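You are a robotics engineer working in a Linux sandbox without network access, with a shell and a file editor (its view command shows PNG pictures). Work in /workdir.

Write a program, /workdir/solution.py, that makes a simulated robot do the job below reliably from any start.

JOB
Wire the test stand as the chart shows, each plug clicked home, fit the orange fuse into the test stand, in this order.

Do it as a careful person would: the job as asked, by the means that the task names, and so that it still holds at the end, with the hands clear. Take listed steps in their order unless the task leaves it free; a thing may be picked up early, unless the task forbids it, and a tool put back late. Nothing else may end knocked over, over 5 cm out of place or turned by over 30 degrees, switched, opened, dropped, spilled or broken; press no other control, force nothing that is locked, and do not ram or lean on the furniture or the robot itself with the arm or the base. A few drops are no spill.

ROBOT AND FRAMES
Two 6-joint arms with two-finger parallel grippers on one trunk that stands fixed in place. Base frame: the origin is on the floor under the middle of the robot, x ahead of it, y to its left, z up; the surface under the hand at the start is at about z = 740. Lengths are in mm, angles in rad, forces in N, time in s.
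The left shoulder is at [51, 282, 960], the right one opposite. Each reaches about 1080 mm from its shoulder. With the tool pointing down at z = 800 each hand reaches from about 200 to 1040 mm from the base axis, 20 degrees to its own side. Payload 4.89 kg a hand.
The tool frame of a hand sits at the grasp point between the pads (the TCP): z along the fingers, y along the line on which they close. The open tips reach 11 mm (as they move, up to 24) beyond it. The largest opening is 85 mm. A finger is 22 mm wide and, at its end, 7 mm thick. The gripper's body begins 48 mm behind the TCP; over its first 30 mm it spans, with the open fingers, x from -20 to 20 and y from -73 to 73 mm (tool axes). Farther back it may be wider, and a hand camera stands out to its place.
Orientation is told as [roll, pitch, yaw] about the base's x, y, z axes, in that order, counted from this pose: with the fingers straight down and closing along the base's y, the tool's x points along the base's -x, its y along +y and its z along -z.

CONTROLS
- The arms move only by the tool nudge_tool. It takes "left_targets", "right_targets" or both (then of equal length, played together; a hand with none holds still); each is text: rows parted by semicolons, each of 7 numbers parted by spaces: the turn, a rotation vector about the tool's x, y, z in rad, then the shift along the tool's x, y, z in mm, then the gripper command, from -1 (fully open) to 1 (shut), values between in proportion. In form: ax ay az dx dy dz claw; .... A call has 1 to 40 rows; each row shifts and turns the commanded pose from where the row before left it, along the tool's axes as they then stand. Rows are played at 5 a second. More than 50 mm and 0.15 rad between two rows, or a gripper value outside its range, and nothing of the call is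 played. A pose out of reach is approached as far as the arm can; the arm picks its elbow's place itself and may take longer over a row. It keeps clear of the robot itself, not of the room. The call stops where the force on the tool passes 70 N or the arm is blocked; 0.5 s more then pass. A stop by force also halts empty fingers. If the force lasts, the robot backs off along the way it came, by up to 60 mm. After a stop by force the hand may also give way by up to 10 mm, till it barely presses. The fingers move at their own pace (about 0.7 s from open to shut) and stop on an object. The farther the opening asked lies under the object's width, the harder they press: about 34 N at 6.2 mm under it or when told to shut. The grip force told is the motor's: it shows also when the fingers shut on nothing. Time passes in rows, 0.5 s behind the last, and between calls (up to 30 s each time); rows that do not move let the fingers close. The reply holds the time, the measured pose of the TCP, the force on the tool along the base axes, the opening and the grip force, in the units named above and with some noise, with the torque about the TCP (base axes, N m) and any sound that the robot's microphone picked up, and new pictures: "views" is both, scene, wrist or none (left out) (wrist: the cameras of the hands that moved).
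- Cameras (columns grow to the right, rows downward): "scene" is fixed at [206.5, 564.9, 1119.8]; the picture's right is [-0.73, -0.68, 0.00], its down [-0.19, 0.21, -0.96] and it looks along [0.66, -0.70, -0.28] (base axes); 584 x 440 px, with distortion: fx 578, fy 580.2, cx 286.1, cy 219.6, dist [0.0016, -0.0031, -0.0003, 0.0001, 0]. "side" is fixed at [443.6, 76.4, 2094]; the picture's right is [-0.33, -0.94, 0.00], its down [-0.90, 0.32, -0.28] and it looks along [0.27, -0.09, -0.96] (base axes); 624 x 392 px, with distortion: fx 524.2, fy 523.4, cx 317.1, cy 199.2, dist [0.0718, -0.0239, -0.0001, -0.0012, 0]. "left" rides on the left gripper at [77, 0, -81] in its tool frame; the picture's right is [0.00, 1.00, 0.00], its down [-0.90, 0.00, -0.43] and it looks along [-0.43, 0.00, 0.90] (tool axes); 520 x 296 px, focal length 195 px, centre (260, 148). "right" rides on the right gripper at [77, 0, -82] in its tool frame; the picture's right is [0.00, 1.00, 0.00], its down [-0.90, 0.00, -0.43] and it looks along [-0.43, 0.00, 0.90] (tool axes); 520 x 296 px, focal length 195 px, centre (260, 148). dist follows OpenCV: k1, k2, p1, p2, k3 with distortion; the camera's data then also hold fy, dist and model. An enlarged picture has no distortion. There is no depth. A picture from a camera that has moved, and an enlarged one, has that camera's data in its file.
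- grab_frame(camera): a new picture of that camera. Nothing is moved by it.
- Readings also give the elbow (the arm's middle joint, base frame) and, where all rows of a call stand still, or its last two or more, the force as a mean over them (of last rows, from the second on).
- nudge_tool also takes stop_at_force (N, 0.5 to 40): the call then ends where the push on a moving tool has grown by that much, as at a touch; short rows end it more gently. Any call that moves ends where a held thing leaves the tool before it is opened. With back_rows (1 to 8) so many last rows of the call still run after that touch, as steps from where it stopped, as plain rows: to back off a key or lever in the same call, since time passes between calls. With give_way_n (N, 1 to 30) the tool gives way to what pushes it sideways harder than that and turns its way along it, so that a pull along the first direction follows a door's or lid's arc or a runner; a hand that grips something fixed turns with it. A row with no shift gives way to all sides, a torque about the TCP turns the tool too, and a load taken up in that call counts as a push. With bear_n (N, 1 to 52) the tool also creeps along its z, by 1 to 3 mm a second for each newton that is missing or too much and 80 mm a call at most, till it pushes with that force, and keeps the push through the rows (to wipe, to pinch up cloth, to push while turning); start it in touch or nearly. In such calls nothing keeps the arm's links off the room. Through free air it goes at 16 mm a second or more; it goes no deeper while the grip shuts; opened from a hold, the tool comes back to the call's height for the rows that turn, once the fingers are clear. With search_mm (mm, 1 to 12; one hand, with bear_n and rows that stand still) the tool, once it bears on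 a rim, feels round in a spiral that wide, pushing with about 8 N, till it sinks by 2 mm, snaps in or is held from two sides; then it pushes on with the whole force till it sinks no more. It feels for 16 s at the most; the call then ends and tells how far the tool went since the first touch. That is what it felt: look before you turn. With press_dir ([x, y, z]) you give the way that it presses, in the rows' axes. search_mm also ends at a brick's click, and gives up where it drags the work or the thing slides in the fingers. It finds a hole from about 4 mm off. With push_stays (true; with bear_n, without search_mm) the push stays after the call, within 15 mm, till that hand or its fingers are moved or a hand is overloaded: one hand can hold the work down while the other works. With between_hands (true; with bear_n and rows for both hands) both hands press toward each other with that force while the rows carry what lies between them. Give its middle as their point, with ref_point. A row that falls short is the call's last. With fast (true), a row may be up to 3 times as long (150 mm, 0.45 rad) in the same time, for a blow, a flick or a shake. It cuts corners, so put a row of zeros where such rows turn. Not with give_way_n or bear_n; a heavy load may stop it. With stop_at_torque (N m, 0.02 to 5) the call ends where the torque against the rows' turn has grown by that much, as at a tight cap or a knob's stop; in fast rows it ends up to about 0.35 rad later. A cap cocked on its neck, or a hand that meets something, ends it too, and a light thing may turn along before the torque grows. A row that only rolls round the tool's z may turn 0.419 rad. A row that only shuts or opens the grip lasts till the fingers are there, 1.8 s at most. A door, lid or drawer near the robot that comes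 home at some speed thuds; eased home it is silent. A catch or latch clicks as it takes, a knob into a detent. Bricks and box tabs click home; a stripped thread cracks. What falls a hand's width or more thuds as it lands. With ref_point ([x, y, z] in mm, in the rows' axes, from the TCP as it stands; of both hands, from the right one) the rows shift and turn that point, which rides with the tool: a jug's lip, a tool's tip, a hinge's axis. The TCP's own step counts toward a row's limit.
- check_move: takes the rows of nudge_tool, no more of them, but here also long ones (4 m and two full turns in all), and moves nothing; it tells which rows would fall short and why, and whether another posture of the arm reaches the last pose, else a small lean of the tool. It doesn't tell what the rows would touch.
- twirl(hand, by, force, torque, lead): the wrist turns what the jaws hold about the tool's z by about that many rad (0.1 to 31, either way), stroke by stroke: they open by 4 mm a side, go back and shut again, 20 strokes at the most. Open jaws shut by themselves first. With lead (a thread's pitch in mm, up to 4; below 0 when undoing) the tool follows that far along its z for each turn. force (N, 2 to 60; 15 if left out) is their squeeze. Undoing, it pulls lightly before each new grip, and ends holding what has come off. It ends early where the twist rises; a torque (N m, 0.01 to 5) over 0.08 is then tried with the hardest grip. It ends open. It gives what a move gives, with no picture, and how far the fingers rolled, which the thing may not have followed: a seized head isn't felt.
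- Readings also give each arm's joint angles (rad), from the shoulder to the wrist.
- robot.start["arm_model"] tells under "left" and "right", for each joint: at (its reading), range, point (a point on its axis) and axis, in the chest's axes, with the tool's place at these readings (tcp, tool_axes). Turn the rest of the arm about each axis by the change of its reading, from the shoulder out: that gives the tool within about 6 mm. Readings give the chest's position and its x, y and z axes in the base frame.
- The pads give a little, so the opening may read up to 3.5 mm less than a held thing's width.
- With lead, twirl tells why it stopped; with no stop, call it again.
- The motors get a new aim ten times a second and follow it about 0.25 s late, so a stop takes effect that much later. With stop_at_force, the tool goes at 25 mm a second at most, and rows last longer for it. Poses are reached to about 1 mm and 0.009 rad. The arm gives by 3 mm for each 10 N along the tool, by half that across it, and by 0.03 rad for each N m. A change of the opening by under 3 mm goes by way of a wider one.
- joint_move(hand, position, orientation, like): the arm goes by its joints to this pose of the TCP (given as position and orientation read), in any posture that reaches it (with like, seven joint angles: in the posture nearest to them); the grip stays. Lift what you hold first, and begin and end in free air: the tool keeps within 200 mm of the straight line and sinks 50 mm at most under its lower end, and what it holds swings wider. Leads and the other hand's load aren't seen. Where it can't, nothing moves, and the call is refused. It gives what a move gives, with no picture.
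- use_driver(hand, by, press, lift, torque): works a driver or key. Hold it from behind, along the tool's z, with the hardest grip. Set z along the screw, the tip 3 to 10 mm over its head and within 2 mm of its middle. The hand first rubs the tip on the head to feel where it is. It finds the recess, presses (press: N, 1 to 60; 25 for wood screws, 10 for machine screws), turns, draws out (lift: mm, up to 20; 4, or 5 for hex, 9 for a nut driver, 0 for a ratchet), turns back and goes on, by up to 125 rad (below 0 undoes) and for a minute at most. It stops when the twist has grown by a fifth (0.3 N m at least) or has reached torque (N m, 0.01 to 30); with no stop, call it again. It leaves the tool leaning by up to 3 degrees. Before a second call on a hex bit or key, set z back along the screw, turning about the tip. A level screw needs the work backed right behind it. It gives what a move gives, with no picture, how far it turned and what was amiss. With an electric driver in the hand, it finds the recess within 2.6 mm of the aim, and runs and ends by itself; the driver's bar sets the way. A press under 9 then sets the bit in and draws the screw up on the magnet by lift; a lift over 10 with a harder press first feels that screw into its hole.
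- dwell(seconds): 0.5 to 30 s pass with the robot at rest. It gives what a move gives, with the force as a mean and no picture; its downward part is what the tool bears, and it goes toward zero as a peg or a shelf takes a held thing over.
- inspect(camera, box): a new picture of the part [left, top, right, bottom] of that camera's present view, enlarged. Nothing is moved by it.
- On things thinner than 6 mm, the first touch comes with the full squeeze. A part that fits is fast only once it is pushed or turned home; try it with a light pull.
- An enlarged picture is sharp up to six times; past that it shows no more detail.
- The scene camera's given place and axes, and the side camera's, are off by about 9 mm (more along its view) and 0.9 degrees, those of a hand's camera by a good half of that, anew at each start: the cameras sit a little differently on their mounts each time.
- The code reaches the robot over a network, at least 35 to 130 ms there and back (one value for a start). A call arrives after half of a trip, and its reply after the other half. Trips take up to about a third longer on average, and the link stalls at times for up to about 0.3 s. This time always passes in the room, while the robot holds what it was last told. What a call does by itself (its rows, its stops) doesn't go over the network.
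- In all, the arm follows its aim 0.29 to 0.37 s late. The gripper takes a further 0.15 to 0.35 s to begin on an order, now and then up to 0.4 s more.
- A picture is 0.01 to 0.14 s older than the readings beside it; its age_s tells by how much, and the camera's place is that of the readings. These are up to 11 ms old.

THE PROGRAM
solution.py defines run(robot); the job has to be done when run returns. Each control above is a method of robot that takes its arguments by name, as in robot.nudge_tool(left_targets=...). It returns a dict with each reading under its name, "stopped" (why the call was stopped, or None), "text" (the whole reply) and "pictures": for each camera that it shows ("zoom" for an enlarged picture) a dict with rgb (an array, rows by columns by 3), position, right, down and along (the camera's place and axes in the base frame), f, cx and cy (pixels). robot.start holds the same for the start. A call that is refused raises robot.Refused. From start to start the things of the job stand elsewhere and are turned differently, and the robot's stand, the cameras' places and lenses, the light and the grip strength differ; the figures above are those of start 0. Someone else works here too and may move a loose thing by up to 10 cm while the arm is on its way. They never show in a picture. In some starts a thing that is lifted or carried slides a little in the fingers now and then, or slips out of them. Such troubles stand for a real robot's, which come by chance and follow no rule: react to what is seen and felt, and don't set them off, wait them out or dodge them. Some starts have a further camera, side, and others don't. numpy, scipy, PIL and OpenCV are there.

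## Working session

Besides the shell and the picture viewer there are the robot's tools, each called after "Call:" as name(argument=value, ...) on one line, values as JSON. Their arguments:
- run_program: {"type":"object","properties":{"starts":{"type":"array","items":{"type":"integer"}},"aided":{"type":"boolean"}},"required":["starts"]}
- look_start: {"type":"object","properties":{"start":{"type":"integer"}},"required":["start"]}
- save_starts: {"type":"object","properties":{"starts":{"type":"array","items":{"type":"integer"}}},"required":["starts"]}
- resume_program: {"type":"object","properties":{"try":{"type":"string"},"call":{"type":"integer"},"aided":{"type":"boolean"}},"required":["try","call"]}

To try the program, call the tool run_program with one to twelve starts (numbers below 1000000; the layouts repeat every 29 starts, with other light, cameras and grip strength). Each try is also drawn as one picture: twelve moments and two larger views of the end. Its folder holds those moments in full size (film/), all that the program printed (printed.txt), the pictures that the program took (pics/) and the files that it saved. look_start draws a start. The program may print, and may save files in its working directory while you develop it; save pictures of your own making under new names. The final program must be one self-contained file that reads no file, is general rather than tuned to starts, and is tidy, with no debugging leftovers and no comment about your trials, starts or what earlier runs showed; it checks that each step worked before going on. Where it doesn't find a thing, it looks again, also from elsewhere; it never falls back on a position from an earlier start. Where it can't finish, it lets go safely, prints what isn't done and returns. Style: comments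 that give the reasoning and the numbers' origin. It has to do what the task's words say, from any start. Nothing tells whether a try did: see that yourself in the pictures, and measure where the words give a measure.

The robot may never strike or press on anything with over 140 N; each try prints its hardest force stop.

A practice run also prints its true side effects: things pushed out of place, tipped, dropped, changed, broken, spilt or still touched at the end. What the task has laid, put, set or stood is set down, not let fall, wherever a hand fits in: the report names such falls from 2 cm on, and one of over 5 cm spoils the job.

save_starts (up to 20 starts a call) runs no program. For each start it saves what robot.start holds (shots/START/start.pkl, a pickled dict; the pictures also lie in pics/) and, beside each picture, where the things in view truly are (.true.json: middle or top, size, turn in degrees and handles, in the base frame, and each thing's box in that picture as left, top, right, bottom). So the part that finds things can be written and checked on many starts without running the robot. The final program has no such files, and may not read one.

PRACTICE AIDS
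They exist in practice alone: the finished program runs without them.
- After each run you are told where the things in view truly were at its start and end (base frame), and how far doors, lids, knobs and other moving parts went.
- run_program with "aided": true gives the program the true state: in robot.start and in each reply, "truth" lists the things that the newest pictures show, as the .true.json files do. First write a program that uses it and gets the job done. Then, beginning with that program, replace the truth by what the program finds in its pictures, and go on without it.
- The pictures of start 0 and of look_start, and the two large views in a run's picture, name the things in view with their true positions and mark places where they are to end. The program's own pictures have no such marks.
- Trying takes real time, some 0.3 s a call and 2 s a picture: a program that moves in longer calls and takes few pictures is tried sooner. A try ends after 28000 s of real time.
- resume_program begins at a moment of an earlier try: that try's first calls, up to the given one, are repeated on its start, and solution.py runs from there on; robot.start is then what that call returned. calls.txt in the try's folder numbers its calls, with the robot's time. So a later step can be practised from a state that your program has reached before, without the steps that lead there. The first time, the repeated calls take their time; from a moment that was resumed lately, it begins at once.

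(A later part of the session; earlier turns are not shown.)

View /workdir/v/m.png

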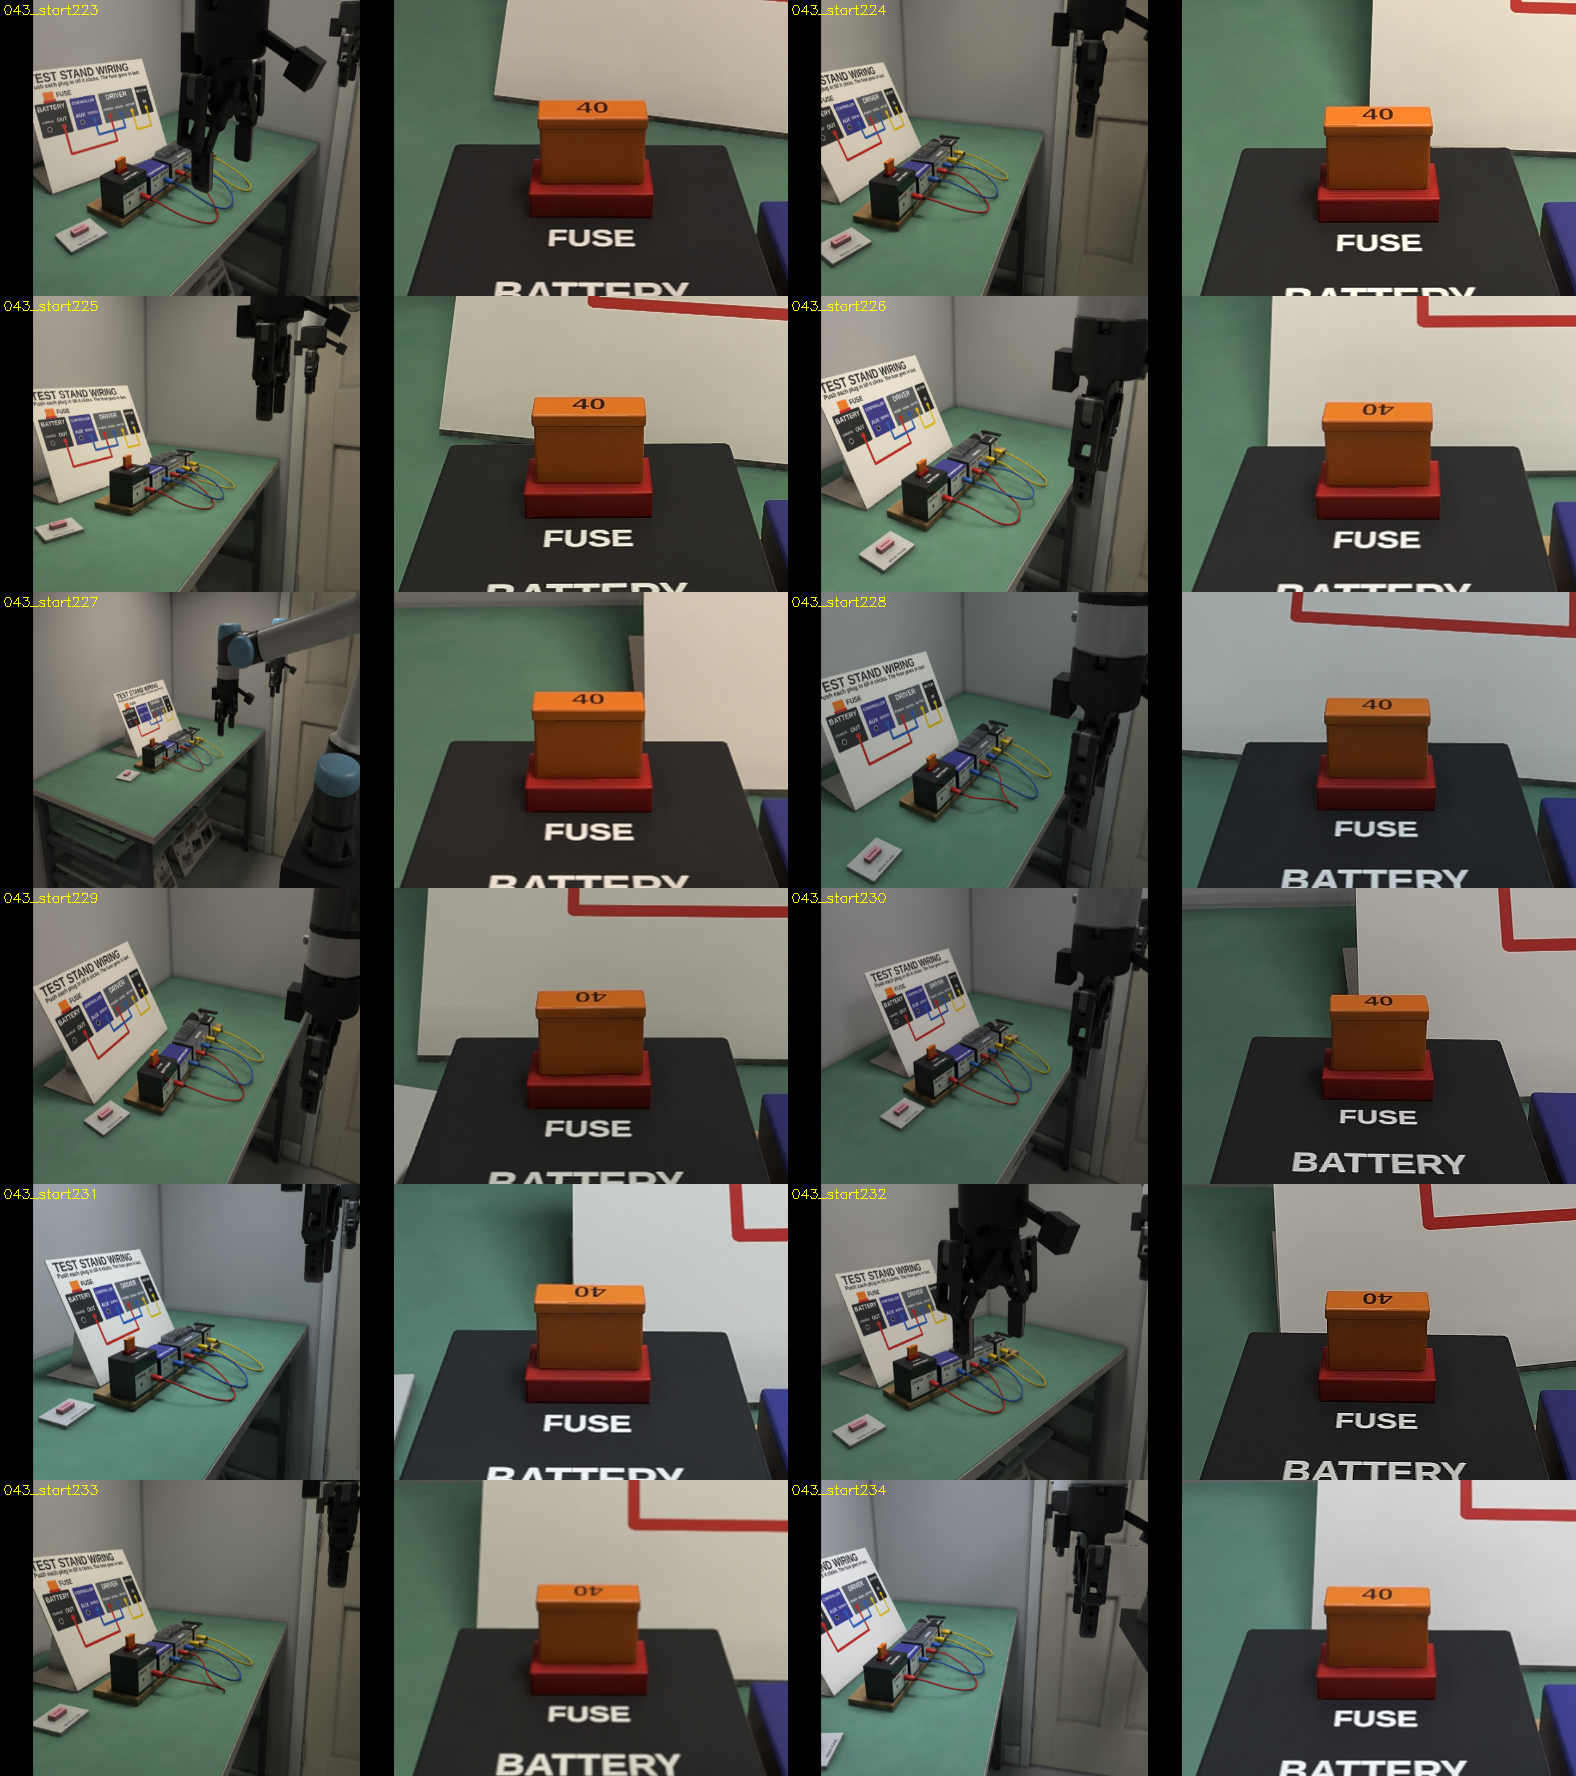

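```bash
cd /workdir && md5sum solution.py old/final_043.py && wc -l solution.py && python3 -m py_compile solution.py && echo compiles && grep -n -i -E "open\(|pickle|truth|imwrite|np\.load|np\.save|start [0-9]|trial|debug" solution.py | head -20; ls; sed -n 1,140p solution.py
```

```text
a8f8bedea683aefb081e4533546a68c2  solution.py
a8f8bedea683aefb081e4533546a68c2  old/final_043.py
1639 solution.py
compiles
__pycache__
base.py
build.sh
cal0.pkl
cl.py
d6.py
dev_rec.py
drop.txt
e1.py
e2.py
e3.py
ed.py
edge.txt
edge2.txt
ends.py
ends2.py
ex1.txt
ex2.txt
far
far.py
fare.py
fb.py
fd.py
fe.py
final.sh
g2.py
g3.py
g4.py
g5.py
geo.py
ls.py
mk.py
mont.py
old
pics
probe.txt
rp.py
rpl.py
runs
s2.py
seat.txt
seat2.txt
shots
sm.sh
snap.py
solution.py
src
st.sh
standup.txt
start0
stats.py
t1.py
t10.py
t11.py
t12.py
t13.py
t14.py
t15.py
t16.py
t17.py
t18.py
t19.py
t2.py
t20.py
t21.py
t22.py
t23.py
t24.py
t25.py
t26.py
t3.py
t30.py
t31.py
t32.py
t33.py
t34.py
t4.py
t5.py
t6.py
t7.py
t8.py
t9.py
tr.py
trace.txt
v
zs.py
zz.py
"""Wire the test stand as its chart shows, then fit the orange fuse.

The row of sockets serves as a target that fixes both the stand's place and the mounts of the
hand cameras. Each plug, and last the fuse, is then measured from three sides, gripped where the
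fingers are free and pushed in till it is heard to snap. A last look checks that it sits home.
What can't be gripped as it lies is first moved to where it can, and a lead that would get wound
round another is hoisted and laid anew. A step that fails is begun again from a fresh look.

Lengths are in mm, forces in N, angles in degrees unless rad is said. Poses are 4 x 4 matrices.
"""
from collections import namedtuple
from functools import lru_cache
from itertools import combinations, product

import cv2
import numpy as np
from scipy.ndimage import maximum_filter1d, uniform_filter
from scipy.optimize import least_squares
from scipy.spatial.transform import Rotation

# ---- The things, as measured in enlarged pictures ----------------------------------------------
# Stand frame: origin on the table under the middle of the socket face, x into the stand,
# y to the left, z up.
NOMINAL_TABLE = 740.0
SOCKETS = {"CHARGE": 203.0, "OUT": 161.0, "AUX": 103.0, "SERVO": 63.0,
           "POWER": 7.0, "SIGNAL": -35.0, "MOTOR": -77.0, "IN": -137.0}
SOCKET_Z = 42.1
HOLES = np.array([[0.0, y, SOCKET_Z] for y in SOCKETS.values()])
HOLDER = np.array([46.2, 182.0, 100.0])      # middle of the slot's mouth; the slot runs along y
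STAND_BOXES = [((-3, -235, 0), (122, 235, 16)),         # board
               ((0, 138, 16), (72, 226, 91)),           # battery
               ((38, 165, 91), (55, 199, 100)),         # fuse holder
               ((0, -163, 16), (90, 124, 70)),          # controller, driver, motor terminal
               ((25, -90, 70), (90, 20, 88)),           # cooling fins
               ((0, -230, 16), (120, -95, 85))]         # motor and its lever
CHART_BOXES = [((160, -300, 0), (400, 310, 100)),       # the chart leans back, behind the stand
               ((210, -300, 0), (400, 310, 290))]
# As printed on the chart, which adds: "Push each plug in till it clicks. The fuse goes in last."
WIRING = {"red": ("OUT", "POWER"), "blue": ("SERVO", "SIGNAL"), "yellow": ("MOTOR", "IN")}
UP = np.array([0.0, 0.0, 1.0])


class Setback(Exception):
    """A step did not work, but may if it is begun again with a fresh look."""


class NotFound(Setback):
    """A thing was looked for all over and from several sides, so it is no use to begin again."""


# ---- Geometry ----------------------------------------------------------------------------------
def pose(turn=np.eye(3), at=(0, 0, 0)):
    result = np.eye(4)
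    result[:3, :3], result[:3, 3] = turn, at
    return result


def offset(six):
    """The pose of a shift (mm) and a rotation vector (degrees)."""
    return pose(Rotation.from_rotvec(np.array(six[3:], float), degrees=True).as_matrix(), six[:3])


def shifted(frame, by):
    return pose(frame[:3, :3], frame[:3, 3] + by)


def to_world(frame, points):
    return np.asarray(points, float) @ frame[:3, :3].T + frame[:3, 3]


def to_local(frame, points):
    return (np.asarray(points, float) - frame[:3, 3]) @ frame[:3, :3]


def unit(vector):
    return vector / np.linalg.norm(vector, axis=-1, keepdims=True)


def wrap(angle):
    return (angle + 180.0) % 360.0 - 180.0


def heading(vector):
    return np.degrees(np.arctan2(vector[1], vector[0]))


def level(yaw, at=(0, 0, 0)):
    return offset([*at, 0, 0, yaw])


FINGERS_DOWN = np.diag([-1.0, 1.0, -1.0])


def tool_pose(at, yaw=0.0, tilt=0.0, roll=0.0):
    """A hand pose. With tilt > 0 the fingers point away from the camera's side, toward yaw."""
    turn = Rotation.from_euler("xyz", [roll, -tilt, yaw], degrees=True).as_matrix()
    return pose(turn @ FINGERS_DOWN, at)


def tool_angles(frame):
    roll, pitch, yaw = Rotation.from_matrix(frame[:3, :3] @ FINGERS_DOWN).as_euler("xyz", True)
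    return np.array([yaw, -pitch, roll])


def grid(*axes):
    return np.stack(np.meshgrid(*axes, indexing="ij"), -1)


def corners(low, high):
    return np.array(list(product(*zip(low, high))), float)


def box_distance(points, low, high):
    """Distance of points from a box along its worst axis; below 0 inside."""
    return np.maximum(np.subtract(low, points), points - np.asarray(high)).max(-1)


# ---- Pictures ----------------------------------------------------------------------------------
PICTURE = np.array([520.0, 296.0])
AIM_ABOVE = 14.0             # targets go this far above the optical axis, clear of the fingers
TABLE_GREEN = np.array([0.69, 1.0, 0.85])       # the table's colour under white light
# Hue, its tolerance, and the saturation half-way between the table's and the thing's own.
# Orange has a wide band: shade and glare both turn it toward yellow, which begins at 46.
COLOURS = {"red": (2, 12, 0.55), "orange": (27, 13, 0.4), "yellow": (52, 12, 0.55),
           "blue": (215, 15, 0.55), "pink": (345, 12, 0.22), "table": (150, 35, 0.17)}
ORANGE_ON_WOOD = (23, 9, 0.58)      # stricter, since the stand's board has nearly that hue


def white_balance(rgb):
    """Channel gains that take out a camera's colour cast, from a picture with much table."""
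    red, green, blue = np.moveaxis(np.asarray(rgb, float), -1, 0)
    table = (red + blue < 1.7 * green) & (green > 25)       # the table has 1.54, any grey 2
    return TABLE_GREEN / np.median(rgb[table] / green[table, None], axis=0)


class View:
    """A picture with its camera. `told` is the camera pose as given, `frame` the corrected one."""

    def __init__(self, picture, fix=np.eye(4), gains=1.0):
        axes = Rotation.from_matrix(np.array([picture[k] for k in ("right", "down", "along")]).T)
```

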